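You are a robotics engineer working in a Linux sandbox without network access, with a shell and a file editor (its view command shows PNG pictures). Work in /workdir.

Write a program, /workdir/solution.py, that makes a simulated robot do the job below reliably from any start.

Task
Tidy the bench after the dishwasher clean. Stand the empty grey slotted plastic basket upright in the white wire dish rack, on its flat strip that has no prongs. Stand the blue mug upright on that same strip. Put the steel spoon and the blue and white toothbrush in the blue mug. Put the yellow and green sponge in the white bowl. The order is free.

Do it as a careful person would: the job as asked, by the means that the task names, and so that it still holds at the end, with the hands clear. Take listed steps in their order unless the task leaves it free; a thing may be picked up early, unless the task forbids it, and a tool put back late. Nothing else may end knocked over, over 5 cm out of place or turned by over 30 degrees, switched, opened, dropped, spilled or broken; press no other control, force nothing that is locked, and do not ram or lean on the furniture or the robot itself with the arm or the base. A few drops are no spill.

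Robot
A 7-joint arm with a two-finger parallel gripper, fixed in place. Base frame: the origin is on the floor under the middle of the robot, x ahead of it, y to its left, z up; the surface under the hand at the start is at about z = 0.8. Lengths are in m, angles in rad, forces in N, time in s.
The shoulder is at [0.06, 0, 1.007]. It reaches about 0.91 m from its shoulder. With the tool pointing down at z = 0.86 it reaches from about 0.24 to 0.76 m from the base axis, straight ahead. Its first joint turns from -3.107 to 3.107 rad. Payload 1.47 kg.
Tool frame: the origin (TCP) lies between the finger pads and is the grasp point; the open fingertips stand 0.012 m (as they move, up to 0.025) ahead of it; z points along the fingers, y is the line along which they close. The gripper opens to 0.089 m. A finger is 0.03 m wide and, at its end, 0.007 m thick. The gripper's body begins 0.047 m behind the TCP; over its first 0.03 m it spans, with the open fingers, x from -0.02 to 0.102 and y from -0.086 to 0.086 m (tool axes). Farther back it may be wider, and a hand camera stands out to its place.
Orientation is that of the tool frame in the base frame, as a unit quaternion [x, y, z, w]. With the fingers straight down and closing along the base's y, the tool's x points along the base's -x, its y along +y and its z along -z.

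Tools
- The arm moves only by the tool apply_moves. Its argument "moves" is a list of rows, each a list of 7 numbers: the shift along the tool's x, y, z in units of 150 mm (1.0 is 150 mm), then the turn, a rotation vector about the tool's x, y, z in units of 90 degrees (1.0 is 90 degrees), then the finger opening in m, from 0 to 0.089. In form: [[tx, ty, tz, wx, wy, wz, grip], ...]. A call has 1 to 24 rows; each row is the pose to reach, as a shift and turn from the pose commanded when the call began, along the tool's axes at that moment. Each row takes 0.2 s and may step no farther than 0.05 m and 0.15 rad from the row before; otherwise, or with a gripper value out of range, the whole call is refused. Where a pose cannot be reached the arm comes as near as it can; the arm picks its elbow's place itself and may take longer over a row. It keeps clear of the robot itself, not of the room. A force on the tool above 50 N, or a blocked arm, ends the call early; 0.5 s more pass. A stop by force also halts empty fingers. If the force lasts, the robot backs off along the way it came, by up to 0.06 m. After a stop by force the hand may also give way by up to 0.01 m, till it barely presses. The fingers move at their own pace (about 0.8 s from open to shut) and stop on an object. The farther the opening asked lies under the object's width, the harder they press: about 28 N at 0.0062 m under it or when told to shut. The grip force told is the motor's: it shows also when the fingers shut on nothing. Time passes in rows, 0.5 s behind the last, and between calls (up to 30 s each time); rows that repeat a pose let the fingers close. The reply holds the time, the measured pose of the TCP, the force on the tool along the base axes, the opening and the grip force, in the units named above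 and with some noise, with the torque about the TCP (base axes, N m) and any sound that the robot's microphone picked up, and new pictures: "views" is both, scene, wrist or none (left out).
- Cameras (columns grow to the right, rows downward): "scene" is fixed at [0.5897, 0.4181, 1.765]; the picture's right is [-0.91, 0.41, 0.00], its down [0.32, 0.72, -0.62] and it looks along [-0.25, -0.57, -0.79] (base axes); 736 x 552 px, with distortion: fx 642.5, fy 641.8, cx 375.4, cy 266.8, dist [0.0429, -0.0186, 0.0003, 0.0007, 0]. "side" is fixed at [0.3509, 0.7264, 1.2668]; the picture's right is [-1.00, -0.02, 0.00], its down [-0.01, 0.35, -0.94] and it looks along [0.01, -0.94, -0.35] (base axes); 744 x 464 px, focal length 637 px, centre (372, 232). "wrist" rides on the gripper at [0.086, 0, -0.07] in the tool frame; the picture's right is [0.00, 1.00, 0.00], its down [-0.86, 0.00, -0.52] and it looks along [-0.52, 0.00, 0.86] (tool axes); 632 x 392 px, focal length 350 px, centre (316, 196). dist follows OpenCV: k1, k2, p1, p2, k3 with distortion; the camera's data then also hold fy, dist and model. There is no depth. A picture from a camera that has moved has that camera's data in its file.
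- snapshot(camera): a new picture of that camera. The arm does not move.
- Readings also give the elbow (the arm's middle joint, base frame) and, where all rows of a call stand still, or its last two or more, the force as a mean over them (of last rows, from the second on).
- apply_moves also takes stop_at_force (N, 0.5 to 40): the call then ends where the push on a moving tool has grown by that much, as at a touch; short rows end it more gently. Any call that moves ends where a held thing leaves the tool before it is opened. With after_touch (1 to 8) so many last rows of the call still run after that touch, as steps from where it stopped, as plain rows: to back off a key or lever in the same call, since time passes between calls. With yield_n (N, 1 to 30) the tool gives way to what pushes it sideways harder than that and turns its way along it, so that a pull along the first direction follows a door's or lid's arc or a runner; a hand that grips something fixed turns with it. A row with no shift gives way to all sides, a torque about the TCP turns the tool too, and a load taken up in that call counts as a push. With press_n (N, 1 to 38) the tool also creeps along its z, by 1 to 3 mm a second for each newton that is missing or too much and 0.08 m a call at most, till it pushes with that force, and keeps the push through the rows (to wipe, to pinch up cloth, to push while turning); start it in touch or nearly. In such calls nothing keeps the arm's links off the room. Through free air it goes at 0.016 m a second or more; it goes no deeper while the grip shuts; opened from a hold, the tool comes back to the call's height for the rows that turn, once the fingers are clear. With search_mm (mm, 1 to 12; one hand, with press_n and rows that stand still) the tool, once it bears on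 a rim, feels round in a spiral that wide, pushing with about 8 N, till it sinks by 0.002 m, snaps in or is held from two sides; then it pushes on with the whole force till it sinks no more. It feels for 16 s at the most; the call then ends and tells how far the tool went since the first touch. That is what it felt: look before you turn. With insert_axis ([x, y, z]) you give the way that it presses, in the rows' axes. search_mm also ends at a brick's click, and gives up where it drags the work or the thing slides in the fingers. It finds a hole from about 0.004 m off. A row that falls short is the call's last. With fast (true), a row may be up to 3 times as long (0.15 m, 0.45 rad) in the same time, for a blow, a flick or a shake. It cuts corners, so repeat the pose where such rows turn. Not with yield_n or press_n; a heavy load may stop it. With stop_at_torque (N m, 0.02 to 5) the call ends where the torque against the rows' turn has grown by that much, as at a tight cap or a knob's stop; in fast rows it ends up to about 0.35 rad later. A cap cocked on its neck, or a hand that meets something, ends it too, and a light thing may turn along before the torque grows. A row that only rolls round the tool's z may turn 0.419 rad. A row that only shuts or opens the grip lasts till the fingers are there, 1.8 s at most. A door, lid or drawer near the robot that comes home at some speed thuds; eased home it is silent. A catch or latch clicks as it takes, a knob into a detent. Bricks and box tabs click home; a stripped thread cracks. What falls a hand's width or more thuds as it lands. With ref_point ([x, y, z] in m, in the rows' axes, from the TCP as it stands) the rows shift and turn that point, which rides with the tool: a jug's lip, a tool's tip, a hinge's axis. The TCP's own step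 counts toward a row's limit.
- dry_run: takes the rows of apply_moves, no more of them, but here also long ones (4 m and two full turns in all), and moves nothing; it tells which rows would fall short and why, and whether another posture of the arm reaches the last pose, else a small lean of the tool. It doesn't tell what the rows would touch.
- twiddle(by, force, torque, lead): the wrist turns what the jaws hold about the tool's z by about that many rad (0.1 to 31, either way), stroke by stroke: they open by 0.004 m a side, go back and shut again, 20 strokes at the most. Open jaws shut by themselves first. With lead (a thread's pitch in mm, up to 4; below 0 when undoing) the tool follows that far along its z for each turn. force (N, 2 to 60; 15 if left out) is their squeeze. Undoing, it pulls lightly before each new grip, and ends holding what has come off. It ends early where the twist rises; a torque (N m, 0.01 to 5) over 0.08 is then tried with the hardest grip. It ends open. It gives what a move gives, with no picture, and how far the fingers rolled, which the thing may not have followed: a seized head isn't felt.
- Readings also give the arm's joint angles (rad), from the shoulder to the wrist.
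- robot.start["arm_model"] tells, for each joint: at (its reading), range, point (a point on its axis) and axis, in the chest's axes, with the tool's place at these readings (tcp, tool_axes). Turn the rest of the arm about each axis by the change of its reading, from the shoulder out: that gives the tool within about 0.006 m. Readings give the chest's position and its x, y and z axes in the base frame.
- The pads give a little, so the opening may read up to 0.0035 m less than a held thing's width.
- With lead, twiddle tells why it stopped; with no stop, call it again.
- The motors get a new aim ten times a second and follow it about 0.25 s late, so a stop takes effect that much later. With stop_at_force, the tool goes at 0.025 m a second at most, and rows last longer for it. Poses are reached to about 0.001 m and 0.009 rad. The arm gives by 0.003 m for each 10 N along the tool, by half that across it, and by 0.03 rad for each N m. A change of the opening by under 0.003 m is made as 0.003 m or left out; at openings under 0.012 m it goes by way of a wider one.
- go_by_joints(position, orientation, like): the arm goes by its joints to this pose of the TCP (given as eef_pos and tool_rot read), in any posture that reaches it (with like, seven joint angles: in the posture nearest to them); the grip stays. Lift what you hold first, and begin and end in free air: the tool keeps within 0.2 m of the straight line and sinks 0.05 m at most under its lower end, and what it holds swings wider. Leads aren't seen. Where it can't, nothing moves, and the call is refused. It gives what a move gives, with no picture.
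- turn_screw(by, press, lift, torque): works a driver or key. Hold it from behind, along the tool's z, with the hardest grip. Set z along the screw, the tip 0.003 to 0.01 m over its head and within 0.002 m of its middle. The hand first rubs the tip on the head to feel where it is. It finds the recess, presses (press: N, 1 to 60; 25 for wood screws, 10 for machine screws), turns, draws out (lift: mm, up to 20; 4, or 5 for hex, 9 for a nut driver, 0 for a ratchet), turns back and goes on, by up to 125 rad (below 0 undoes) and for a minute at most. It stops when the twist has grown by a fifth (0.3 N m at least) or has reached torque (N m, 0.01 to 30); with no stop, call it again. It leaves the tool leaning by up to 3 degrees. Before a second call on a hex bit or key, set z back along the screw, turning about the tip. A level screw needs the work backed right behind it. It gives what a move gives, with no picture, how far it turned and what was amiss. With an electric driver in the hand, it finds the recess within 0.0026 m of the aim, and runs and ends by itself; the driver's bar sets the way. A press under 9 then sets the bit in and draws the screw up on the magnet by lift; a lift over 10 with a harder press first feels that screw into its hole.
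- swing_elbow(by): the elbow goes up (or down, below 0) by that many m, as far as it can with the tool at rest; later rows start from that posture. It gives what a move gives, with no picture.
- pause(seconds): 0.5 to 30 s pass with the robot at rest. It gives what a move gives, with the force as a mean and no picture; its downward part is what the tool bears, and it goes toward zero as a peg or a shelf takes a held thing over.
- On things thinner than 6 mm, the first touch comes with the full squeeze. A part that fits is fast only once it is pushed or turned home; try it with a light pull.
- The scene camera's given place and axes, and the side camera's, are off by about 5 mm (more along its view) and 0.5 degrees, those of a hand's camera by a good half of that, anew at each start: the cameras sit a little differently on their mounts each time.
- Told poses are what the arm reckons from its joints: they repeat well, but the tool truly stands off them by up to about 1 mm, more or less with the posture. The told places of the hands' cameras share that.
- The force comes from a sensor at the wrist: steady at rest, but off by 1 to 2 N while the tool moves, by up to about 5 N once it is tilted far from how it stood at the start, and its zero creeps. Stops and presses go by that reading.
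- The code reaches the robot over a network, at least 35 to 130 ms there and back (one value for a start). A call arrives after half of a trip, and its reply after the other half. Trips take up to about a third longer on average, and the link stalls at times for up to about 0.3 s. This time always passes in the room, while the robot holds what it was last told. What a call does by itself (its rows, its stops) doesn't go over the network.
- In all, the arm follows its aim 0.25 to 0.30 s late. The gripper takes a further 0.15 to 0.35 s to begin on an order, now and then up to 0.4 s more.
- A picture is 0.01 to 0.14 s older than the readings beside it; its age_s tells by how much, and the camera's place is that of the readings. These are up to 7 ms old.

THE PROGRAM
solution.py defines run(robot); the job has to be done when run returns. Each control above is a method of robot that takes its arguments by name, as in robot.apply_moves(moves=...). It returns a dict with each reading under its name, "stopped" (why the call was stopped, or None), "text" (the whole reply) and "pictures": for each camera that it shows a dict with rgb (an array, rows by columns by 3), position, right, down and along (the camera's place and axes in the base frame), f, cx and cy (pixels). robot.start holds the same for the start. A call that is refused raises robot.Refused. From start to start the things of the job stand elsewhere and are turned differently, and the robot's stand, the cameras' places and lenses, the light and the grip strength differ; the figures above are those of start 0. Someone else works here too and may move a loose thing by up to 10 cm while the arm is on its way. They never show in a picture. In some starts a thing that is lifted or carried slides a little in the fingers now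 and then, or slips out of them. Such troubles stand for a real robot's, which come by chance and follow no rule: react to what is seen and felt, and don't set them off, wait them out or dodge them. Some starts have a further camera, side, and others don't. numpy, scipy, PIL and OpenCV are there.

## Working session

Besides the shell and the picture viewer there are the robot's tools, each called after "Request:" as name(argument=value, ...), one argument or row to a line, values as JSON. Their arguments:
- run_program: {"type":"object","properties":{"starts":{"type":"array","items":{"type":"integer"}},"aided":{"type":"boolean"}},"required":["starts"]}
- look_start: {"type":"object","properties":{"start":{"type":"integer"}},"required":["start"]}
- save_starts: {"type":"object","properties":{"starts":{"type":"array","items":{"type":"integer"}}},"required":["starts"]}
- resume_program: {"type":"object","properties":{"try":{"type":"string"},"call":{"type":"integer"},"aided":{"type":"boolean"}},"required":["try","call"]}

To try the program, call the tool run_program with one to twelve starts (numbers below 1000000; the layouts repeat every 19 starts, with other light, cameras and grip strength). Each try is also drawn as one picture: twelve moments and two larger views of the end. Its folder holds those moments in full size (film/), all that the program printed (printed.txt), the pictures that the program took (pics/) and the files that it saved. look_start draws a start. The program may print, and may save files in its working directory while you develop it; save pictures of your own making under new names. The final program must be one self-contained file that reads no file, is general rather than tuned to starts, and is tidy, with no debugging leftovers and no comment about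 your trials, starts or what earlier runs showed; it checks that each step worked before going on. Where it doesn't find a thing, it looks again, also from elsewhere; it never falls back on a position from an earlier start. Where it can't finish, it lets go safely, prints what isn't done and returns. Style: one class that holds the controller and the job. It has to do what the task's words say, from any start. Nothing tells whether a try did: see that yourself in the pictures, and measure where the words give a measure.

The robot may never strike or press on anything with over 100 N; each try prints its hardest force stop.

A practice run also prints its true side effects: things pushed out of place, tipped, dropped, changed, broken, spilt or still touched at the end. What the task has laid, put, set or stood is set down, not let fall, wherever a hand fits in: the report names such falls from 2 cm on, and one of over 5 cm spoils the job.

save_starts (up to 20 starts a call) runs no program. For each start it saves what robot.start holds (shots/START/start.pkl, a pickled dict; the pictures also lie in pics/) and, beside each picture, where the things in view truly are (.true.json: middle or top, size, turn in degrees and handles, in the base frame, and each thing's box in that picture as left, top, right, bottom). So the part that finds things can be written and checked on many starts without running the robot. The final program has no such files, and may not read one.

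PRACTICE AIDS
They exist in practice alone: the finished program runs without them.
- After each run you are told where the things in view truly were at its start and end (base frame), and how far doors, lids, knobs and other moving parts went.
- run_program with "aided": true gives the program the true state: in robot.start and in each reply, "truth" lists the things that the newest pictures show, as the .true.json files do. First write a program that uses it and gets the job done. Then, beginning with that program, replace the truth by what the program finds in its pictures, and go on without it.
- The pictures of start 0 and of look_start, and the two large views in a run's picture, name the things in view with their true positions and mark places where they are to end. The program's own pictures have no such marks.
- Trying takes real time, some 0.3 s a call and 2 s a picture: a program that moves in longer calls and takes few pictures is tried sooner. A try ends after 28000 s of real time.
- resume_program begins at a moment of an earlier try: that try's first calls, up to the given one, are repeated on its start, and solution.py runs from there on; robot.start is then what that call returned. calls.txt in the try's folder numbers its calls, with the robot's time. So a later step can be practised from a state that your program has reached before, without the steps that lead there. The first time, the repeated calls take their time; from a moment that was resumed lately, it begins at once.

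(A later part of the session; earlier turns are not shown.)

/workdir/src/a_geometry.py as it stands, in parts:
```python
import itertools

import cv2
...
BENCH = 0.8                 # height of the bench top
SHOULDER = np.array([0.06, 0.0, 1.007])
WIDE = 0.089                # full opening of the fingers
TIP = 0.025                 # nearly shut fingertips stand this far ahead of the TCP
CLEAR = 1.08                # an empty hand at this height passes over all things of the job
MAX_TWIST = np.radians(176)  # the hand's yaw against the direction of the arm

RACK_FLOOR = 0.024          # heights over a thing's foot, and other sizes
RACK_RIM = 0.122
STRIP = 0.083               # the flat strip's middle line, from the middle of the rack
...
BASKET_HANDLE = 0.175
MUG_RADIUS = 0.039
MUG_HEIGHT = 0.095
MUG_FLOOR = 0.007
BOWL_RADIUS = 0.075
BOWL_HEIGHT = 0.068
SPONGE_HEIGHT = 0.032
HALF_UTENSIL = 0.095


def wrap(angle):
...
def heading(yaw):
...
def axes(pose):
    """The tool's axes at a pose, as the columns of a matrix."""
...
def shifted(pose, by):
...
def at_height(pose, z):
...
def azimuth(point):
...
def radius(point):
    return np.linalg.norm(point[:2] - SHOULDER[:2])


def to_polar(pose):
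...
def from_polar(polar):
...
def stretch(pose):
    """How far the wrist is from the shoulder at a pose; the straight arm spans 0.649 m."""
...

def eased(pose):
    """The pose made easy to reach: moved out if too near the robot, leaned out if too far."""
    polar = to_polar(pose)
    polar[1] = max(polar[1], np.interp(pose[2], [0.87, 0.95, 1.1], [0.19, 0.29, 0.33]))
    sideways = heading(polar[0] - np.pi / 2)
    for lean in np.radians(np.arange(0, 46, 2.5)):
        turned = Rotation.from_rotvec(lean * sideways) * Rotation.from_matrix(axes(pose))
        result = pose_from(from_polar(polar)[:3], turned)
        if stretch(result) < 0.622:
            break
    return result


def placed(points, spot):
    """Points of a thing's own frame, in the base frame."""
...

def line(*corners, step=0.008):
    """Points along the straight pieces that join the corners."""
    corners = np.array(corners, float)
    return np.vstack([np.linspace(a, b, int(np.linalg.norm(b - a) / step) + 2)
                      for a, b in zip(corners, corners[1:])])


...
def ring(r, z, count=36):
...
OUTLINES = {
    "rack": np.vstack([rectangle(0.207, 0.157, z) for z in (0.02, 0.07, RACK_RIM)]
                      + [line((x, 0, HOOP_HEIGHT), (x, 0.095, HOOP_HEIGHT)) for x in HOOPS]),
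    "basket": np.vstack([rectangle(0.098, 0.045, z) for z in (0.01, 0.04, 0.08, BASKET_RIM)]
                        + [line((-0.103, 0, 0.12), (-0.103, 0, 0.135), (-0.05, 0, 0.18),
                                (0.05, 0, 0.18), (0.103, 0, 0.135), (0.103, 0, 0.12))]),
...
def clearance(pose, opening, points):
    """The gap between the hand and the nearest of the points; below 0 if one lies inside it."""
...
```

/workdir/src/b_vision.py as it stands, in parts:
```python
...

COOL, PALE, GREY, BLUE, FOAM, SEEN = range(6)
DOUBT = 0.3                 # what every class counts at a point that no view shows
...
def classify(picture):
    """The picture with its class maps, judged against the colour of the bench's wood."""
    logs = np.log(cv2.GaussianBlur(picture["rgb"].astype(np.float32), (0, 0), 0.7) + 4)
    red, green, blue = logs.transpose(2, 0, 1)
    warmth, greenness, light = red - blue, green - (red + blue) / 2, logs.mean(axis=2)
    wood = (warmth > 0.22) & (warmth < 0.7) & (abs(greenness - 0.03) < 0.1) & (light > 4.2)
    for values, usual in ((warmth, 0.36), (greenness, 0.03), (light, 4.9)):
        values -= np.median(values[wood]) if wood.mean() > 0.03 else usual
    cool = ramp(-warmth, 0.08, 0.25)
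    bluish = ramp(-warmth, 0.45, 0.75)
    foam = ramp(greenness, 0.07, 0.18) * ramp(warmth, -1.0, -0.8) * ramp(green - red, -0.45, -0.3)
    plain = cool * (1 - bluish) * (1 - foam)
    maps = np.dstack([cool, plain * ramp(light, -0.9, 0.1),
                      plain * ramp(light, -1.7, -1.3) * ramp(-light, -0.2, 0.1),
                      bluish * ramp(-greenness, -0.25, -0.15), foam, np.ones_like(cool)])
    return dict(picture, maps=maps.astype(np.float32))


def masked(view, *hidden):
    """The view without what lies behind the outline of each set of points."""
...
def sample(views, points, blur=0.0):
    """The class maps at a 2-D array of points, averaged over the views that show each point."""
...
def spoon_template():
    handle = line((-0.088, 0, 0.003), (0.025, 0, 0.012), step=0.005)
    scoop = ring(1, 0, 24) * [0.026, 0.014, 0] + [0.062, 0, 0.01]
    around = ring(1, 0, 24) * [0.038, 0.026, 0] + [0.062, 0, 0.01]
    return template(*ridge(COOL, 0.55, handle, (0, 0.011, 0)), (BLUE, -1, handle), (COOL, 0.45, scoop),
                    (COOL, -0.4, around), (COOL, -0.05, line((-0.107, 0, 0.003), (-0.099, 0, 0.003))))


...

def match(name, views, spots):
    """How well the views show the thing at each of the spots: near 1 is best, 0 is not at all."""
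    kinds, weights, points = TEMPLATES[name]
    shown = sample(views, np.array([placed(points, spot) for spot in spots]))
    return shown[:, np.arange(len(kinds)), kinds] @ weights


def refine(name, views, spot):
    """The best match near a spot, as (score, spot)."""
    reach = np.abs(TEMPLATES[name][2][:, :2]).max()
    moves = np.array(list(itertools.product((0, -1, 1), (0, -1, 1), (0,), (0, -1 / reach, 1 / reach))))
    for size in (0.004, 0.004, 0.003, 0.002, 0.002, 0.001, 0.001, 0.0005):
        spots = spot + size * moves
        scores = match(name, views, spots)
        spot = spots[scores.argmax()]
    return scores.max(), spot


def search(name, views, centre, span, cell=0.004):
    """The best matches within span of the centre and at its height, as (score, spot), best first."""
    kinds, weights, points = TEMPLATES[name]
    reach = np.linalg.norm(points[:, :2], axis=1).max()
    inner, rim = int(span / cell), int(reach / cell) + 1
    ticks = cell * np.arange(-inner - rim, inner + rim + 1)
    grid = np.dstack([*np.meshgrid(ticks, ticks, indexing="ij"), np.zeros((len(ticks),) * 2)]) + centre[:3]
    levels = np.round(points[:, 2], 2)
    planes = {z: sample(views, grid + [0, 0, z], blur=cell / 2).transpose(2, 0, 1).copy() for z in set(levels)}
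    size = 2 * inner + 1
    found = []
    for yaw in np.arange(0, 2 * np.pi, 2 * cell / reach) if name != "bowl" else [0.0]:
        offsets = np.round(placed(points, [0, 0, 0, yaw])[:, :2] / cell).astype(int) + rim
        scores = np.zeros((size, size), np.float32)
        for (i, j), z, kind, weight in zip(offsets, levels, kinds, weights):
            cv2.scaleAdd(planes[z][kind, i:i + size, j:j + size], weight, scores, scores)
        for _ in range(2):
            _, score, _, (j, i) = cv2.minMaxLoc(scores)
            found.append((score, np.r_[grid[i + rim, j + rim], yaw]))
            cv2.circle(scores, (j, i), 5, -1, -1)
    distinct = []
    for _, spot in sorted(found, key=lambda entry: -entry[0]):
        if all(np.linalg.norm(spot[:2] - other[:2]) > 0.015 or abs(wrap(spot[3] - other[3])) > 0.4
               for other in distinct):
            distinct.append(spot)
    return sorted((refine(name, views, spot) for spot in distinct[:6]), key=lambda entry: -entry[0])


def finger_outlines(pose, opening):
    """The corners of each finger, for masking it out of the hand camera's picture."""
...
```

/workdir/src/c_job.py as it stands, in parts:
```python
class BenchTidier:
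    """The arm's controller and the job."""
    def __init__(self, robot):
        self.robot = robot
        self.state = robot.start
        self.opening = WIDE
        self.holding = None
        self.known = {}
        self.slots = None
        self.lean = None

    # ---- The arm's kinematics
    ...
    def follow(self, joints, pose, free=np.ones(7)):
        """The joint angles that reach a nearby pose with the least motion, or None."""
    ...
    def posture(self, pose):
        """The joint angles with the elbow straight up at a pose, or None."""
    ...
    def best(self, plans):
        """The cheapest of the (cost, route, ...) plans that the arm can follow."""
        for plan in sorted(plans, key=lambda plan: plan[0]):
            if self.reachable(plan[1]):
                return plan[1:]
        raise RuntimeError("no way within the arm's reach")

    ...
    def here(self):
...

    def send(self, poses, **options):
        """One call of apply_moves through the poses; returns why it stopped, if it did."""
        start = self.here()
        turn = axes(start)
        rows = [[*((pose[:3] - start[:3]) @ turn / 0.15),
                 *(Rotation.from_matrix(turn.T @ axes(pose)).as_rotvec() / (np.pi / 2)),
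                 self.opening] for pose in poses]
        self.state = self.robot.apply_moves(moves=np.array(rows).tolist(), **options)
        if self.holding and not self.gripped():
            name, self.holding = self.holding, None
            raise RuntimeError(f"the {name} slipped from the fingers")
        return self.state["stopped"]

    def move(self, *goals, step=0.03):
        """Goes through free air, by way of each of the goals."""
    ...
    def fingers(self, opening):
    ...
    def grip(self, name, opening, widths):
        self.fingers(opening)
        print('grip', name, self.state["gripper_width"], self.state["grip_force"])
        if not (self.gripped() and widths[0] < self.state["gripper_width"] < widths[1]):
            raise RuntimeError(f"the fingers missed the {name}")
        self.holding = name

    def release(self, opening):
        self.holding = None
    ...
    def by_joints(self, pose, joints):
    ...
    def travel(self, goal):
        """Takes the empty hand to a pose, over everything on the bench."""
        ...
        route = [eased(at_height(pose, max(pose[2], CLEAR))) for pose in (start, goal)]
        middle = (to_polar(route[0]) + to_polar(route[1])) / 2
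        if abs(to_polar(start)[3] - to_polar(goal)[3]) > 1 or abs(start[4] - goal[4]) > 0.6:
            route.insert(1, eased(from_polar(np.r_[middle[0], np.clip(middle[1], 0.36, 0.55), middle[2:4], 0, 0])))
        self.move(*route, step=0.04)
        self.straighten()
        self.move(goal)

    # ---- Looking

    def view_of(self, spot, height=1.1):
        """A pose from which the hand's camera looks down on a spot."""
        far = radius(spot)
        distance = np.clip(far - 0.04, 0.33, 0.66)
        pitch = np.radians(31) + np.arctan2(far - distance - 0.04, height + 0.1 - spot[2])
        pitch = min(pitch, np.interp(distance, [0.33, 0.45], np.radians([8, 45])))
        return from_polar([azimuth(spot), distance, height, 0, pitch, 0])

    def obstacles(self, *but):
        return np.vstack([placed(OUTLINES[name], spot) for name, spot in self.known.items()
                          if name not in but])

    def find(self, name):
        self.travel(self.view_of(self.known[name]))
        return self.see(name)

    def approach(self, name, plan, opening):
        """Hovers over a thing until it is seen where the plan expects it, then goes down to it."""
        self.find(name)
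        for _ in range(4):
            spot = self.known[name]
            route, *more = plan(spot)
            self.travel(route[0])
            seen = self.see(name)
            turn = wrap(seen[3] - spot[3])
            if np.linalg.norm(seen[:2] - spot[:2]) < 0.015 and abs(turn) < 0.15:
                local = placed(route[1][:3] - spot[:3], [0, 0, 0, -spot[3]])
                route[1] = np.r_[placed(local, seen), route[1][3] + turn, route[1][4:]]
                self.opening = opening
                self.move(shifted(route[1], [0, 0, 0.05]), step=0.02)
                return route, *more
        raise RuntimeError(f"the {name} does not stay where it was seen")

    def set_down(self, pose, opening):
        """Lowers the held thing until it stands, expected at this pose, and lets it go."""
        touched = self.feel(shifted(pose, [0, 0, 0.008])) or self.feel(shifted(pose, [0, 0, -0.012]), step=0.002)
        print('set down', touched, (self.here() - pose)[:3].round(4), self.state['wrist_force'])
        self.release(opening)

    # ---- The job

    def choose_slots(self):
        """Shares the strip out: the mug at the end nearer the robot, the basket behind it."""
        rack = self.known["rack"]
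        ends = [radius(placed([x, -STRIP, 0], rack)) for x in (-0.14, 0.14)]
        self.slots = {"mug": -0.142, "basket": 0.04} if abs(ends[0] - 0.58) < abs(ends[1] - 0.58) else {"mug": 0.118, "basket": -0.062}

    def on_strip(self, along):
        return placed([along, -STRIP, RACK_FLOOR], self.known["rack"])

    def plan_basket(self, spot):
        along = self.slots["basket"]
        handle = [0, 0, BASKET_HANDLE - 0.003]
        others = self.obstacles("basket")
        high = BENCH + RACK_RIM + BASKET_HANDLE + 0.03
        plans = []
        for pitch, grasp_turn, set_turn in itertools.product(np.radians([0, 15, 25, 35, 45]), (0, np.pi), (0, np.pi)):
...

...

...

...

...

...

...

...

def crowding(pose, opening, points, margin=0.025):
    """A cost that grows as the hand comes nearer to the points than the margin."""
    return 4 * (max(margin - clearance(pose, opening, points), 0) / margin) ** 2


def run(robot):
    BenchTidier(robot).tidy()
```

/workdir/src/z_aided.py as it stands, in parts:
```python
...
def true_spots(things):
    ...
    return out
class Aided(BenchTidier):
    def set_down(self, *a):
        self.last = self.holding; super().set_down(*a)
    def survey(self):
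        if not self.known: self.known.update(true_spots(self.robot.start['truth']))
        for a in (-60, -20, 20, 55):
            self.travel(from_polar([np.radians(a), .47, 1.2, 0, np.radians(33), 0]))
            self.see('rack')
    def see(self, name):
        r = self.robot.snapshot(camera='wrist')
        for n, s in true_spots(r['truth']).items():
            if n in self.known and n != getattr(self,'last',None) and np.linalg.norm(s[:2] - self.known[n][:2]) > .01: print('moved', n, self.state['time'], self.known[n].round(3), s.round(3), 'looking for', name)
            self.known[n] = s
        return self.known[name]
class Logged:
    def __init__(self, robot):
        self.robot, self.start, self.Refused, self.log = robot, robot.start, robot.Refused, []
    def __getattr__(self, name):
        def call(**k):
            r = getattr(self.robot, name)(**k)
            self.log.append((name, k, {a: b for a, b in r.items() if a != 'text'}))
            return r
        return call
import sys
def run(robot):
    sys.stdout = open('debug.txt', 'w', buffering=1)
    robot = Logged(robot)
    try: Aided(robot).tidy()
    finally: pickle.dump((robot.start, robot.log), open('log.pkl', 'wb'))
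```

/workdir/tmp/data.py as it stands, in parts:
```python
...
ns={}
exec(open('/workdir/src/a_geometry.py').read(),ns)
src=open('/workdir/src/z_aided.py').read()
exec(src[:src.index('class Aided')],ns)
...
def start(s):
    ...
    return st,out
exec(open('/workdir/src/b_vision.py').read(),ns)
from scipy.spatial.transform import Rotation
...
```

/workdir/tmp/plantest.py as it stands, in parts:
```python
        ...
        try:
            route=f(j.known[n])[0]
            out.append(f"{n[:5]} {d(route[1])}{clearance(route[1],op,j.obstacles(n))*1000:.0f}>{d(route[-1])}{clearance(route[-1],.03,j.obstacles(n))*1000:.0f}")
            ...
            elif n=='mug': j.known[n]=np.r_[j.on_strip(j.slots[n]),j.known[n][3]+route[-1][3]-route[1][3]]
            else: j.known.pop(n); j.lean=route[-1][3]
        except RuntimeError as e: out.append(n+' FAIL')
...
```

View /workdir/tmp/a.jpg

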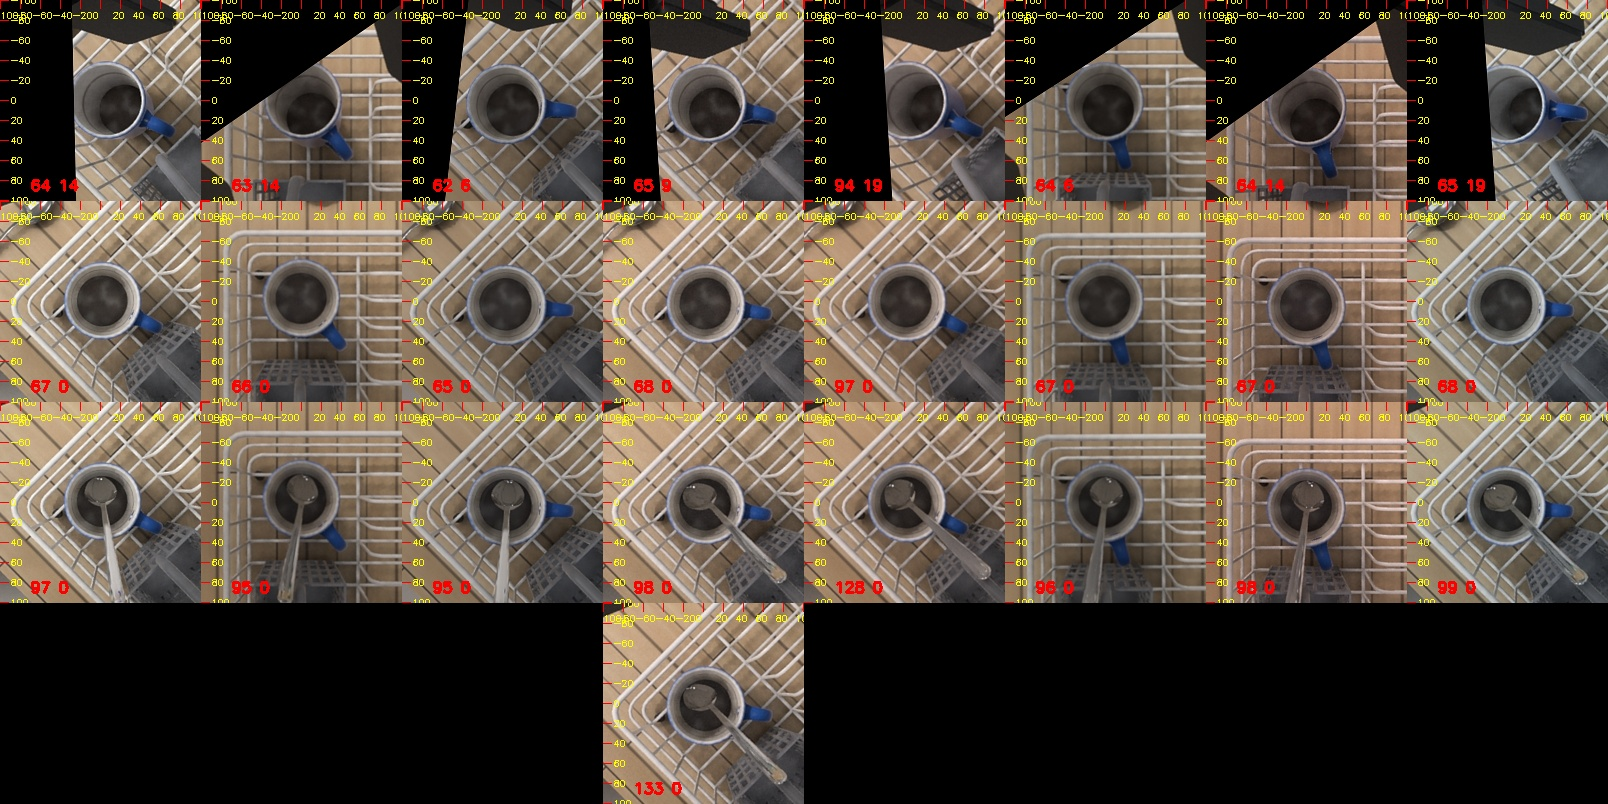

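```bash
cd /workdir && cp src/c_job.py tmp/c_job_aided.py && python3 - <<'EOF'
p='src/a_geometry.py'; s=open(p).read()
s=s.replace('''def eased(pose):
    """The pose made easy to reach: moved out if too near the robot, leaned out if too far."""''','''def eased(pose):
    """The pose made easy to reach: moved out if too near the robot, leaned out if too far.

    The lean also keeps the wrist from rising over the back of the bench, where shelves hang.
    """''')
s=s.replace('''        if stretch(result) < 0.622:
            break''','''        wrist = result[:3] - 0.247 * axes(result)[:, 2]
        if stretch(result) < 0.622 and (radius(wrist) < 0.56 or wrist[2] < 1.26):
            break''')
s=s.replace('''def line(*corners''','''def relative(point, spot):
    """A base-frame point in a thing's own frame."""
    return placed(point[:3] - spot[:3], [0, 0, 0, -spot[3]])


def apart(a, b):
    """The level distance between two points, spots or poses."""
    return np.linalg.norm(a[:2] - b[:2])


def line(*corners''')
s=s.replace("    return np.linalg.norm(point[:2] - SHOULDER[:2])\n","    return apart(point, SHOULDER)\n")
s+='''

def crowding(pose, opening, points, margin=0.025):
    """A cost that grows as the hand comes nearer to the points than the margin."""
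    return 4 * (max(margin - clearance(pose, opening, points), 0) / margin) ** 2


'''
open(p,'w').write(s)

p='src/b_vision.py'; s=open(p).read()
s=s.replace("COOL, PALE, GREY, BLUE, FOAM, SEEN = range(6)","COOL, PALE, GREY, BLUE, FOAM, LIGHT, SEEN = range(7)")
s=s.replace("foam, np.ones_like(cool)])","foam, light, np.ones_like(cool)])")
s=s.replace("(BLUE, -1, handle), (COOL, 0.45, scoop),\n                    (COOL, -0.4, around),","(BLUE, -1, np.vstack([handle, scoop])),\n                    (COOL, 0.45, scoop), (COOL, -0.4, around),\n                   ")
s=s.replace('''def match(name''','''SURE = {"rack": 0.55, "basket": 0.66, "mug": 0.6, "spoon": 0.66, "toothbrush": 0.72, "bowl": 0.52, "sponge": 0.5}
SYMMETRY = {"basket": 2, "sponge": 2}


def match(name''')
s=s.replace('''        if all(np.linalg.norm(spot[:2] - other[:2]) > 0.015 or abs(wrap(spot[3] - other[3])) > 0.4
               for other in distinct):''','''        if all(apart(spot, other) > span / 8 or abs(turn_between(name, spot, other)) > 0.4 for other in distinct):''')
s=s.replace('''def refine(name''','''def turn_between(name, a, b):
    """The smallest turn that makes a thing at spot a look as it does at spot b."""
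    fold = SYMMETRY.get(name, 1)
    return wrap(fold * (b[3] - a[3])) / fold


def refine(name''')
s=s.replace('''np.arange(0, 2 * np.pi, 2 * cell / reach) if name != "bowl" else [0.0]:''','''np.arange(0, 2 * np.pi / SYMMETRY.get(name, 1), 2 * cell / reach):''')
s=s.replace('SYMMETRY = {"basket": 2, "sponge": 2}','SYMMETRY = {"basket": 2, "sponge": 2, "bowl": 360}')
s=s.rstrip()+"\n\n\n"
open(p,'w').write(s)
for p in ('tmp/t_local.py','tmp/calib.py'):
    s=open(p).read().replace('[0,:,5]','[0,:,6]'); open(p,'w').write(s)

p='src/c_job.py'; s=open(p).read()
head=s[:s.index('    # ---- Looking')]
head=head.replace('''        self.holding = None
        self.known = {}
        self.slots = None
        self.lean = None
''','''        self.holding = None     # the name of the thing in the fingers
        self.trail = []         # the poses passed since it was gripped
        self.known = {}         # the spot where each thing was last seen or put
        self.view = None        # the hand camera's latest picture
        self.slots = None       # where the basket and the mug go along the strip
        self.leans = {}         # the way each utensil leans in the mug
''')
head=head.replace('''**options)
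        if self.holding and''','''**options)
        reached = np.argmin([np.linalg.norm(pose[:3] - self.here()[:3]) for pose in poses])
        self.trail += poses[:reached + 1]
        if self.holding and''')
head=head.replace('''        print('grip', name, self.state["gripper_width"], self.state["grip_force"])\n''','')
head=head.replace('''        self.holding = name

''','''        self.holding, self.trail = name, [self.here()]
        self.move(shifted(self.here(), [0, 0, 0.03]), step=0.008)

''')
body='''    # ---- Looking

    def look(self, camera="wrist"):
        """A new picture with its class maps."""
        view = classify(self.robot.snapshot(camera=camera)["pictures"][camera])
        if camera == "wrist":
            view = self.view = masked(view, *finger_outlines(self.here(), self.state["gripper_width"]))
        return view

    def support(self, point):
        """The height that a thing's foot has at a place: in the rack, in the bowl or on the bench."""
        if "rack" in self.known and all(np.abs(relative(point, self.known["rack"])[:2]) < [0.19, 0.14]):
            return BENCH + RACK_FLOOR
        if "bowl" in self.known and apart(point, self.known["bowl"]) < 0.05:
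            return BENCH + BOWL_FLOOR
        return BENCH

    def matches(self, name, view, centre, span):
        """The matches for a thing in a view, as (score, spot), best first."""
        if name in UTENSILS and "rack" in self.known:
            view = masked(view, placed(OUTLINES["rack"], self.known["rack"]))
        height = (lambda point: BENCH) if name in ("rack", "bowl") else self.support
        level = height(centre) if span < 0.2 else BENCH
        found = search(name, [view], np.r_[centre[:2], level], span, cell=0.004 if span < 0.5 else 0.005)
        found = [refine(name, [view], np.r_[spot[:2], height(spot), spot[3]]) for _, spot in found]
        return sorted(found, key=lambda entry: -entry[0])

    def see(self, name, near, lenience=1.0):
        """Looks for a thing near a place with the hand's camera; returns its spot or None."""
        score, spot = self.matches(name, self.look(), near, 0.13)[0]
        return spot if score * lenience > SURE[name] else None

    def view_of(self, spot, height=1.1):
        """A pose from which the hand's camera looks down on a spot."""
        far = radius(spot)
        distance = np.clip(far - 0.04, 0.33, 0.66)
        pitch = np.radians(31) + np.arctan2(far - distance - 0.04, height + 0.1 - spot[2])
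        pitch = min(pitch, np.interp(distance, [0.33, 0.45], np.radians([8, 45])))
        return from_polar([azimuth(spot), distance, height, 0, pitch, 0])

    def guesses(self, name):
        """Places worth a close look: the last spot, then what other viewpoints suggest."""
        if name in self.known:
            yield self.known[name]
        for camera in ("scene", "side"):
            if camera in self.robot.start["pictures"]:
                score, spot = self.matches(name, self.look(camera), WORKSPACE, 0.7)[0]
                if score > 0.9 * SURE[name] and radius(spot) < 0.9:
                    yield spot
        for distance, turn in itertools.product((0.55, 0.3), np.radians([-20, 15, -55, 50])):
            centre = np.r_[(SHOULDER + distance * heading(turn))[:2], BENCH]
            self.travel(self.view_of(centre, height=1.16))
            score, spot = self.matches(name, self.look(), centre, 0.3)[0]
            if score > 0.9 * SURE[name]:
                yield spot

    def find(self, name):
        """Finds a thing and leaves the hand's camera looking down on it."""
        for spot in self.guesses(name):
            for _ in range(3):
                self.travel(self.view_of(spot))
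                guess, spot = spot, self.see(name, spot)
                if spot is None:
                    break
                if apart(spot, guess) < 0.04:
                    self.known[name] = spot
                    return spot
        self.known.pop(name, None)
        raise RuntimeError(f"the {name} is nowhere to be seen")

    def survey(self):
        """Notes what the fixed camera shows clearly, as first guesses and as things to avoid."""
        view = classify(self.robot.start["pictures"]["scene"])
        for name in ("rack", "bowl", "basket", "mug", "sponge", "toothbrush"):
            score, spot = self.matches(name, view, WORKSPACE, 0.7)[0]
            if score > SURE[name]:
                self.known[name] = spot

    # ---- Picking and placing

    def obstacles(self, *but):
        return np.vstack([placed(OUTLINES[name], spot) for name, spot in self.known.items()
                          if name not in but])

    def approach(self, name, plan, opening):
        """Brings the fingers just over a thing, planning anew whenever it is seen elsewhere."""
        for _ in range(4):
            spot = self.known[name]
            route = plan(spot)
            self.travel(route[0])
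            seen = self.see(name, spot, lenience=1.2)
            if seen is not None and apart(seen, spot) < 0.015 and abs(turn_between(name, spot, seen)) < 0.2:
                seen[3] = spot[3] + (name != "mug") * turn_between(name, spot, seen)
                route[1] = np.r_[placed(relative(route[1], spot), seen), route[1][3] + seen[3] - spot[3], route[1][4:]]
                self.move(shifted(route[1], [0, 0, 0.05]), step=0.02)
                close = self.see(name, seen, lenience=1.6)
                if close is not None and apart(close, seen) < 0.02:
                    self.fingers(opening)
                    return route
            self.find(name)
        raise RuntimeError(f"the {name} does not stay where it was seen")

    def drift(self, name):
        """How far the thing that the hand is heading for has been moved since it was found."""
        seen = self.see(name, self.known[name], lenience=1.5)
        if seen is None:
            raise RuntimeError(f"the {name} is no longer where it was")
        if apart(seen, self.known[name]) < 0.015:
            return np.zeros(3)
        shift, self.known[name] = (seen - self.known[name])[:3], seen
        return shift

    def set_down(self, pose, opening, beyond=0.012):
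        """Lowers the held thing until it stands, expected at this pose, and lets it go."""
        if not self.feel(shifted(pose, [0, 0, 0.008])):
            self.feel(shifted(pose, [0, 0, -beyond]), step=0.002)
        self.release(opening)

    def withdraw(self, up, back):
        """Draws the fingers off a thing that they have let go, and opens them."""
        pose = self.here()
        self.move(eased(shifted(pose, [0, 0, up] - back * axes(pose)[:, 2])), step=0.015)
        self.fingers(WIDE)

    def recover(self):
        """Takes a held thing back the way it came, sets it down, and brings the hand clear."""
        if self.holding:
            origin, *way = self.trail
            with contextlib.suppress(RuntimeError, self.robot.Refused):
                self.move(*[pose for pose in way[::-1] if pose[2] > origin[2] + 0.028])
            if self.holding:
                with contextlib.suppress(RuntimeError, self.robot.Refused):
                    self.feel(at_height(self.here(), origin[2] - 0.003), step=0.003)
        with contextlib.suppress(RuntimeError, self.robot.Refused):
            self.release(min(WIDE, self.state["gripper_width"] + 0.025))
            self.withdraw(0.06, 0.04)

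    # ---- The job

    def choose_slots(self):
        """Shares the strip out: the mug at the end that is easier to reach, the basket beside it."""
        ends = [abs(radius(self.on_strip(along)) - 0.58) for along in (-0.14, 0.14)]
        self.slots = {"mug": -0.142, "basket": 0.04} if ends[0] < ends[1] else {"mug": 0.118, "basket": -0.062}

    def on_strip(self, along):
        return placed([along, -STRIP, RACK_FLOOR], self.known["rack"])

    def plan_basket(self, spot):
        along = self.slots["basket"]
        handle = [0, 0, BASKET_HANDLE - 0.003]
        others = self.obstacles("basket")
        high = BENCH + RACK_RIM + BASKET_HANDLE + 0.035
        plans = []
        for pitch, grasp_turn, set_turn in itertools.product(np.radians([0, 15, 25, 35, 45]), (0, np.pi), (0, np.pi)):
            grasp = np.r_[spot[:3] + handle, spot[3] + grasp_turn, pitch, 0]
            down = np.r_[self.on_strip(along) + handle, self.known["rack"][3] + set_turn, pitch, 0]
            over = at_height(np.r_[self.on_strip(-0.6 * along), down[3:]], high)
            route = [eased(shifted(grasp, [0, 0, 0.12])), grasp, shifted(grasp, [0, 0, 0.03]),
                     eased(at_height(grasp, high)), eased(over), shifted(down, [0, 0, 0.04]), down]
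            cost = pitch + 0.3 * abs(to_polar(grasp)[3] - to_polar(down)[3]) + 20 * max(stretch(down) - 0.61, 0)
            plans.append((cost + crowding(grasp, 0.06, others), route))
        return self.best(plans)

    def stand_basket(self):
        _, grasp, _, *carry, down = self.approach("basket", self.plan_basket, 0.06)
        if self.feel(grasp):
            raise RuntimeError("the fingers met something above the basket's handle")
        self.grip("basket", 0, (0.004, 0.02))
        self.move(*carry, step=0.02)
        self.set_down(down, 0.05)
        self.known["basket"] = np.r_[self.on_strip(self.slots["basket"]), down[3]]
        self.withdraw(0.03, 0.07)

    def plan_mug(self, spot):
        rack, along = self.known["rack"], self.slots["mug"]
        others = self.obstacles("mug")
        inward = 0 if along < 0 else np.pi
        high = BENCH + RACK_RIM + MUG_HEIGHT + 0.025
        plans = []
        for pitch, pinch, side, handle in itertools.product(
                np.radians([0, 12, 24]), np.radians(np.arange(45, 316, 15)), (1, -1), np.radians([-30, 0, 20, 40])):
            goal = np.r_[self.on_strip(along), rack[3] + inward - np.sign(along) * handle]
            rim = (MUG_RADIUS - 0.004) * heading(pinch) + [0, 0, MUG_HEIGHT - 0.01]
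            grasp, down = (np.r_[placed(rim, s), s[3] + pinch + side * np.pi / 2, pitch, 0] for s in (spot, goal))
            route = [eased(shifted(grasp, [0, 0, 0.12])), grasp, shifted(grasp, [0, 0, 0.03]),
                     eased(at_height(grasp, high)), eased(at_height(down, high)), shifted(down, [0, 0, 0.05]), down]
            twists = to_polar(grasp)[3], to_polar(down)[3]
            cost = (pitch + 0.2 * abs(twists[0] - twists[1]) + 0.1 * abs(twists[0]) + 0.5 * abs(handle - np.radians(30))
                    + 0.3 * abs(np.sin(pinch)) + 20 * max(stretch(down) - 0.61, 0))
            plans.append((cost + crowding(grasp, 0.04, others) + crowding(down, 0.03, others), route))
        return self.best(plans)

    def stand_mug(self):
        _, grasp, _, *carry, inside, down = self.approach("mug", self.plan_mug, 0.04)
        if self.feel(grasp):
            raise RuntimeError("the fingers met something above the mug's wall")
        self.grip("mug", 0, (0.002, 0.016))
        self.move(*carry, step=0.02)
        if self.feel(inside):
            raise RuntimeError("the mug met something above the rack's floor")
        self.set_down(down, 0.03)
        self.known["mug"] = np.r_[self.on_strip(self.slots["mug"]), self.known["mug"][3] + down[3] - grasp[3]]
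        self.withdraw(0.07, 0.0)

    def plan_utensil(self, spot, length):
        """The end that the spot's yaw points to goes down; it is held this far from that end."""
        mug = self.known["mug"]
        grasp = np.r_[placed([HALF_UTENSIL - length, 0, TIP], spot), spot[3] + np.pi, 0, 0]
        polar = to_polar(grasp)
        polar[3] = np.clip(polar[3], 0.01 - MAX_TWIST, MAX_TWIST - 0.01)
        grasp = from_polar(polar)
        others = self.obstacles(*UTENSILS)
        end = np.array([-length, 0, TIP - 0.005])
        plans = []
        for twist, pitch in itertools.product(np.radians(np.arange(-100, 101, 10)), np.radians([72, 66])):
            yaw = azimuth(mug) + twist

            def tool(back, z, tilt):
                angles = [yaw, tilt, 0]
                return np.r_[mug[:3] - back * heading(yaw) + [0, 0, z] - axes([0, 0, 0, *angles]) @ end, angles]
            over = tool(0.003, MUG_HEIGHT + 0.03, np.radians(78))
            inside = tool(0.003, MUG_HEIGHT - 0.015, np.radians(78))
            down = tool(0.02, MUG_FLOOR, pitch)
            lifted = shifted(grasp, [0, 0, 0.05])
            clear = eased(at_height(grasp, 1.04))
            turned = from_polar([polar[0], max(polar[1], 0.45), 1.06, twist, 0, 0])
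            tilted = np.r_[over[:3] - 0.05 * heading(yaw) + [0, 0, 0.03], yaw, np.radians(45), 0]
            route = [eased(shifted(grasp, [0, 0, 0.12])), grasp, lifted, clear, turned, tilted, over, inside, down]
            cost = (0.1 * abs(twist - polar[3]) + abs(abs(twist) - np.radians(50)) + np.radians(72) - pitch
                    + crowding(down, 0.03, others, 0.02) + sum(3 * abs(wrap(yaw - lean)) for lean in self.leans.values()))
            plans.append((cost, route))
        return self.best(plans)

    def put_utensil(self, name):
        self.find(name)
        _, grasp, *carry, over, inside, down = self.approach(
            name, lambda spot: self.plan_utensil(spot, UTENSILS[name]), 0.036)
        if self.feel(shifted(grasp, [0, 0, 0.006])):
            raise RuntimeError(f"the fingers met something beside the {name}")
        self.feel(shifted(grasp, [0, 0, -0.006]), step=0.0015, force=3)
        self.move(at_height(grasp, self.here()[2] + 0.0015))
        self.grip(name, 0, (0.001, 0.016))
        self.move(*carry, step=0.025)
        shift = self.drift("mug")
        self.move(shifted(over, shift), step=0.02)
        if self.feel(shifted(inside, shift), force=4):
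            raise RuntimeError(f"the {name} met the mug's rim")
        if not self.feel(shifted(down, shift), force=4):
            self.feel(shifted(down, shift + [0, 0, -0.01]), step=0.002, force=4)
        self.release(0.035)
        self.leans[name] = down[3]
        del self.known[name]
        self.withdraw(0.02, 0.07)
        self.move(np.r_[self.here()[:2], CLEAR, down[3], np.radians(30), 0])

    def plan_sponge(self, spot):
        bowl = self.known["bowl"]
        others = self.obstacles("sponge")
        plans = []
        for turn, pitch, twist in itertools.product((0, np.pi), np.radians([0, 15, 30]), np.radians([0, -20, 20])):
            grasp = eased(np.r_[spot[:3] + [0, 0, 0.03], spot[3] + turn, pitch, 0])
            down = eased(np.r_[bowl[:3] - 0.008 * heading(azimuth(bowl)) + [0, 0, BOWL_FLOOR + 0.03],
                               azimuth(bowl) + twist, grasp[4], 0])
            route = [eased(shifted(grasp, [0, 0, 0.12])), grasp, eased(at_height(grasp, 0.96)),
                     eased(at_height(down, 0.96)), down]
            cost = pitch + abs(twist) + 1.5 * abs(down[4] - grasp[4]) + abs(grasp[5]) + 0.1 * abs(to_polar(grasp)[3])
            plans.append((cost + crowding(grasp, WIDE, others), route))
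        return self.best(plans)

    def put_sponge(self):
        _, grasp, *carry, down = self.approach("sponge", self.plan_sponge, WIDE)
        if self.feel(grasp):
            raise RuntimeError("the fingers met something beside the sponge")
        self.grip("sponge", 0.042, (0.035, 0.07))
        self.move(*carry, step=0.02)
        shift = self.drift("bowl")
        if shift.any():
            down = eased(shifted(down, shift))
            self.move(eased(at_height(down, self.here()[2])), step=0.02)
        self.set_down(down, 0.072, beyond=0.005)
        self.known["sponge"] = self.known["bowl"] + [0, 0, BOWL_FLOOR, 0]
        self.withdraw(0.04, 0.06)

    def stands_on_strip(self, name):
        if self.slots is None:
            self.find("rack")
            self.choose_slots()
        spot = self.find(name)
        along, across, _ = relative(spot, self.known["rack"])
        aligned = name == "mug" or abs(turn_between(name, spot, self.known["rack"])) < 0.25
        return aligned and abs(across + STRIP) < 0.025 and abs(along) < 0.17

    def stands_in_mug(self, name):
        """Seen from above, a utensil breaks up the mug's even floor; the toothbrush shows blue."""
        mug = self.find("mug")
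        floor = np.vstack([ring(r, MUG_HEIGHT - 0.01) for r in np.arange(0.003, 0.022, 0.003)])
        mouth = np.vstack([floor, ring(0.025, MUG_HEIGHT), ring(0.029, MUG_HEIGHT)])
        light = sample([self.view], placed(floor, mug)[None])[0, :, LIGHT]
        blue = sample([self.view], placed(mouth, mug)[None])[0, :, BLUE]
        self.note('in mug', name, np.percentile(light, [10, 50, 90]), blue.mean())
        if name not in self.leans:
            return False
        return blue.mean() > 0.02 if name == "toothbrush" else np.ptp(np.percentile(light, [10, 90])) > 0.4

    def lies_in_bowl(self, name):
        bowl = self.find("bowl")
        return apart(self.find(name), bowl) < 0.04

    def ensure(self, check, step):
        """Does a step until its check holds; returns what stood in the way, or None."""
        trouble = None
        for attempt in range(ATTEMPTS + 1):
            try:
                if check():
                    return None
                trouble = trouble or "it did not end up there"
                if attempt < ATTEMPTS:
                    step()
            except (RuntimeError, self.robot.Refused) as error:
                trouble = str(error)
                self.note("TROUBLE", trouble)
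                self.recover()
        return trouble

    def tidy(self):
        self.survey()
        pose = from_polar([azimuth(self.here()), 0.45, 1.2, 0, np.radians(31), 0])
        self.by_joints(pose, self.posture(pose))
        jobs = {
            "the basket on the rack's strip": (lambda: self.stands_on_strip("basket"), self.stand_basket),
            "the mug on the rack's strip": (lambda: self.stands_on_strip("mug"), self.stand_mug),
            "the spoon in the mug": (lambda: self.stands_in_mug("spoon"), lambda: self.put_utensil("spoon")),
            "the toothbrush in the mug": (lambda: self.stands_in_mug("toothbrush"), lambda: self.put_utensil("toothbrush")),
            "the sponge in the bowl": (lambda: self.lies_in_bowl("sponge"), self.put_sponge),
        }
        for _ in range(2):
            troubles = {job: self.ensure(*parts) for job, parts in jobs.items()}
        with contextlib.suppress(RuntimeError, self.robot.Refused):
            self.travel(from_polar([0, 0.42, 1.2, 0, 0.3, 0]))
        for job, trouble in troubles.items():
            if trouble:
                print(f"Not done: {job} ({trouble}).")


def run(robot):
    BenchTidier(robot).tidy()
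'''
head=head.replace("                return plan[1:]","                return plan[1]").replace('"""The cheapest of the (cost, route, ...) plans that the arm can follow."""','"""The cheapest route among the (cost, route) plans that the arm can follow."""')
open(p,'w').write(head+body)

p='src/a_geometry.py'; s=open(p).read()
s=s.replace("import itertools\n","import contextlib\nimport itertools\n")
s=s.replace("HALF_UTENSIL = 0.095\n",'''HALF_UTENSIL = 0.095
UTENSILS = {"spoon": 0.135, "toothbrush": 0.128}    # how far from its lower end each is held
''').replace("BOWL_HEIGHT = 0.068\n","BOWL_HEIGHT = 0.068\nBOWL_FLOOR = 0.025          # where the sponge comes to rest\n")
s=s.replace("\nRACK_FLOOR =","WORKSPACE = np.array([0.45, 0.0, BENCH])\nATTEMPTS = 3                # tries for each step before the next one is taken up\n\nRACK_FLOOR =")
open(p,'w').write(s)

p='src/z_aided.py'; s=open(p).read()
s=s[:s.index('class Aided')]+'''class Aided(BenchTidier):
    """Logs only; the truth is never used to act."""
    def note(self, *a):
        print(f'[{len(self.robot.log)} t={self.state["time"]:.0f}]', *a)
        if a[0] == 'TROUBLE':
            print('   ', self.state.get('stopped'), self.here().round(3)); self.robot.snapshot(camera='scene')
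    def matches(self, name, view, centre, span):
        found = super().matches(name, view, centre, span)
        last = self.robot.log[-1][2] if self.robot.log else self.robot.start
        t = true_spots(last.get('truth') or []).get(name)
        e = '' if t is None else f'err {apart(t, found[0][1])*1000:.0f}mm {np.degrees(turn_between(name, t, found[0][1])):.0f}deg'
        self.note('match', name, span, f'{found[0][0]:.2f}', found[0][1].round(3), e, f'z={self.here()[2]:.2f}')
        return found
    def grip(self, *a):
        try: super().grip(*a)
        finally: self.note('grip', a[0], self.state['gripper_width'], self.state['grip_force'])
        self.robot.snapshot(camera='wrist')
    def feel(self, goal, **k):
        t = super().feel(goal, **k)
        self.note('feel', self.holding, t, (self.here() - goal)[:3].round(4), self.state['wrist_force'], self.state['gripper_width'])
        return t
    def release(self, o):
        if self.holding: self.robot.snapshot(camera='wrist')
        super().release(o)
'''+s[s.index('class Logged'):]
s=s.replace("    robot = Logged(robot)\n","    np.set_printoptions(precision=3, suppress=True)\n    robot = Logged(robot)\n")
open(p,'w').write(s)
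EOF
cat > build.sh <<'EOF'
cat src/a_geometry.py src/b_vision.py src/c_job.py src/z_aided.py > solution.py
EOF
sh build.sh
sed -i 's/route=f(j.known\[n\])\[0\]/route=f(j.known[n])/; s/j.lean=route\[-1\]\[3\]/j.leans[n]=route[-1][3]/' tmp/plantest.py
python3 tmp/plantest.py
```

```text
0 baske (0.51 18 15 0)115>(0.70 -30 15 0)67 mug (0.34 58 0 0)168>(0.58 114 0 0)23 spoon (0.38 -140 0 0)36>(0.55 -50 72 0)17 tooth (0.34 7 0 0)100>(0.55 -50 72 0)17 spong (0.50 70 15 0)11>(0.65 0 15 0)18 1.1s
1 baske (0.61 10 25 0)113>(0.73 -39 25 0)67 mug (0.37 -10 0 0)87>(0.64 104 0 0)23 spoon (0.45 -154 0 0)12>(0.60 -50 72 0)26 tooth (0.39 -69 0 0)82>(0.60 -50 72 0)20 spong (0.71 19 30 0)43>(0.80 0 30 0)14 1.3s
2 baske (0.66 9 35 0)111>(0.77 -42 35 0)67 mug (0.52 -72 0 0)191>(0.66 -36 0 0)21 spoon (0.49 -157 0 0)36>(0.64 -50 72 0)26 tooth (0.47 41 0 0)100>(0.64 -50 72 0)20 spong (0.69 76 -0 0)26>(0.84 0 40 0)10 1.5s
3 baske (0.60 6 15 0)115>(0.70 -42 15 0)67 mug (0.47 -31 0 0)134>(0.61 100 0 0)23 spoon (0.42 -160 0 0)36>(0.57 -50 72 0)25 tooth (0.53 15 0 0)94>(0.57 -50 72 0)20 spong (0.74 65 18 -7)23>(0.78 0 23 0)16 1.3s
4 baske (0.56 28 35 0)112>(0.79 -26 35 0)67 mug (0.29 68 0 0)117>(0.66 120 0 0)23 spoon (0.45 -131 0 0)36>(0.63 -40 72 0)22 tooth (0.32 46 0 0)122>(0.63 -40 72 0)20 spong (0.56 12 15 0)37>(0.71 0 15 0)18 1.4s
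5 baske (0.53 23 25 0)113>(0.75 -28 25 0)67 mug (0.34 -32 0 0)135>(0.62 117 0 0)23 spoon (0.41 -135 0 0)36>(0.59 -40 72 0)25 tooth (0.36 55 0 0)74>(0.59 -40 72 0)20 spong (0.49 -29 0 0)55>(0.70 -0 3 0)19 1.2s
6 baske (0.61 10 25 0)113>(0.73 -39 25 0)67 mug (0.44 11 0 0)63>(0.64 104 0 0)23 spoon (0.45 -154 0 0)34>(0.60 -50 72 0)26 tooth (0.41 38 0 0)57>(0.60 -50 72 0)20 spong (0.55 14 15 0)119>(0.81 -0 30 0)14 1.4s
7 baske (0.56 12 15 0)115>(0.70 -36 15 0)67 mug (0.43 48 0 0)287>(0.60 107 0 0)23 spoon (0.40 -151 0 0)36>(0.57 -50 72 0)26 tooth (0.30 -164 0 0)155>(0.57 -50 72 0)20 spong (0.69 4 15 0)11>(0.74 0 15 0)18 1.2s
8 baske (0.51 18 15 0)98>(0.70 -30 15 0)67 mug (0.41 -16 0 0)78>(0.58 114 0 0)23 spoon (0.38 -140 0 0)36>(0.55 -50 72 0)17 tooth (0.25 101 0 0)201>(0.55 -50 72 0)17 spong (0.55 6 -0 0)55>(0.71 0 5 0)19 1.1s
9 baske (0.60 6 15 0)115>(0.70 -42 15 0)67 mug (0.34 -13 0 0)101>(0.60 -47 0 0)20 spoon (0.42 -160 0 0)36>(0.57 -50 72 0)25 tooth (0.37 -51 0 0)33>(0.57 -50 72 0)20 spong (0.62 -64 15 0)73>(0.78 0 22 0)16 1.2s
10 baske (0.62 15 35 0)112>(0.77 -37 35 0)67 mug (0.40 -63 0 0)84>(0.67 107 0 0)23 spoon (0.47 -149 0 0)36>(0.64 -50 72 0)26 tooth (0.32 104 0 0)202>(0.64 -50 72 0)20 spong (0.62 -3 15 0)65>(0.81 0 30 0)14 1.5s
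11 baske (0.62 15 35 0)112>(0.77 -37 35 0)67 mug (0.38 -19 0 0)89>(0.67 107 0 0)23 spoon (0.47 -149 0 0)36>(0.64 -50 72 0)26 tooth (0.51 82 0 0)128>(0.64 -50 72 0)20 spong (0.71 -24 30 0)60>(0.80 0 30 0)14 1.4s
12 baske (0.55 29 25 0)105>(0.75 -28 25 0)67 mug (0.35 1 0 0)146>(0.61 -29 0 0)20 spoon (0.42 -130 0 0)35>(0.59 -40 72 0)25 tooth (0.41 35 0 0)121>(0.59 -40 72 0)20 spong (0.61 -57 -0 0)27>(0.70 -0 3 0)19 1.2s
13 baske (0.65 5 25 0)114>(0.73 -45 25 0)67 mug (0.56 88 0 0)90>(0.65 98 0 0)23 spoon (0.47 -163 0 0)36>(0.62 -50 72 0)22 tooth (0.40 -89 0 0)147>(0.61 -50 72 0)20 spong (0.72 -19 30 0)74>(0.83 0 38 0)11 1.4s
14 baske (0.60 21 35 0)111>(0.79 -32 35 0)67 mug (0.46 7 0 0)118>(0.66 -33 0 0)20 spoon (0.46 -140 0 0)36>(0.64 -50 72 0)19 tooth (0.43 24 0 0)165>(0.64 -50 72 0)19 spong (0.75 28 11 -6)28>(0.77 0 19 0)17 1.5s
15 baske (0.54 -21 0 0)114>(0.44 -64 0 0)70 mug (0.61 -88 0 0)95>(0.57 -44 0 0)23 spoon (0.33 161 0 0)45>(0.54 40 72 0)17 tooth (0.29 -123 0 0)118>(0.55 69 66 0)9 spong (0.60 -63 -0 0)106>(0.72 0 7 0)19 1.5s
16 baske (0.51 18 15 0)115>(0.70 -30 15 0)67 mug (0.33 29 0 0)92>(0.58 114 0 0)23 spoon (0.38 -140 0 0)36>(0.55 -50 72 0)17 toothbrush FAIL spong (0.68 15 -0 0)50>(0.68 0 -0 0)20 1.3s
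17 baske (0.49 13 15 0)115>(0.66 -32 15 0)67 mug (0.27 50 0 0)86>(0.55 111 0 0)23 spoon (0.34 -146 0 0)23>(0.51 -50 72 0)21 tooth (0.31 22 0 0)88>(0.51 -50 72 0)20 spong (0.57 -31 -0 0)57>(0.67 0 -0 0)20 1.1s
18 baske (0.53 23 25 0)113>(0.75 -28 25 0)67 mug (0.27 14 0 0)140>(0.61 -29 0 0)20 spoon (0.41 -135 0 0)36>(0.59 -40 72 0)25 tooth (0.28 38 0 0)137>(0.59 -40 72 0)20 spong (0.53 -72 -0 0)62>(0.70 -0 3 0)19 1.3s
```

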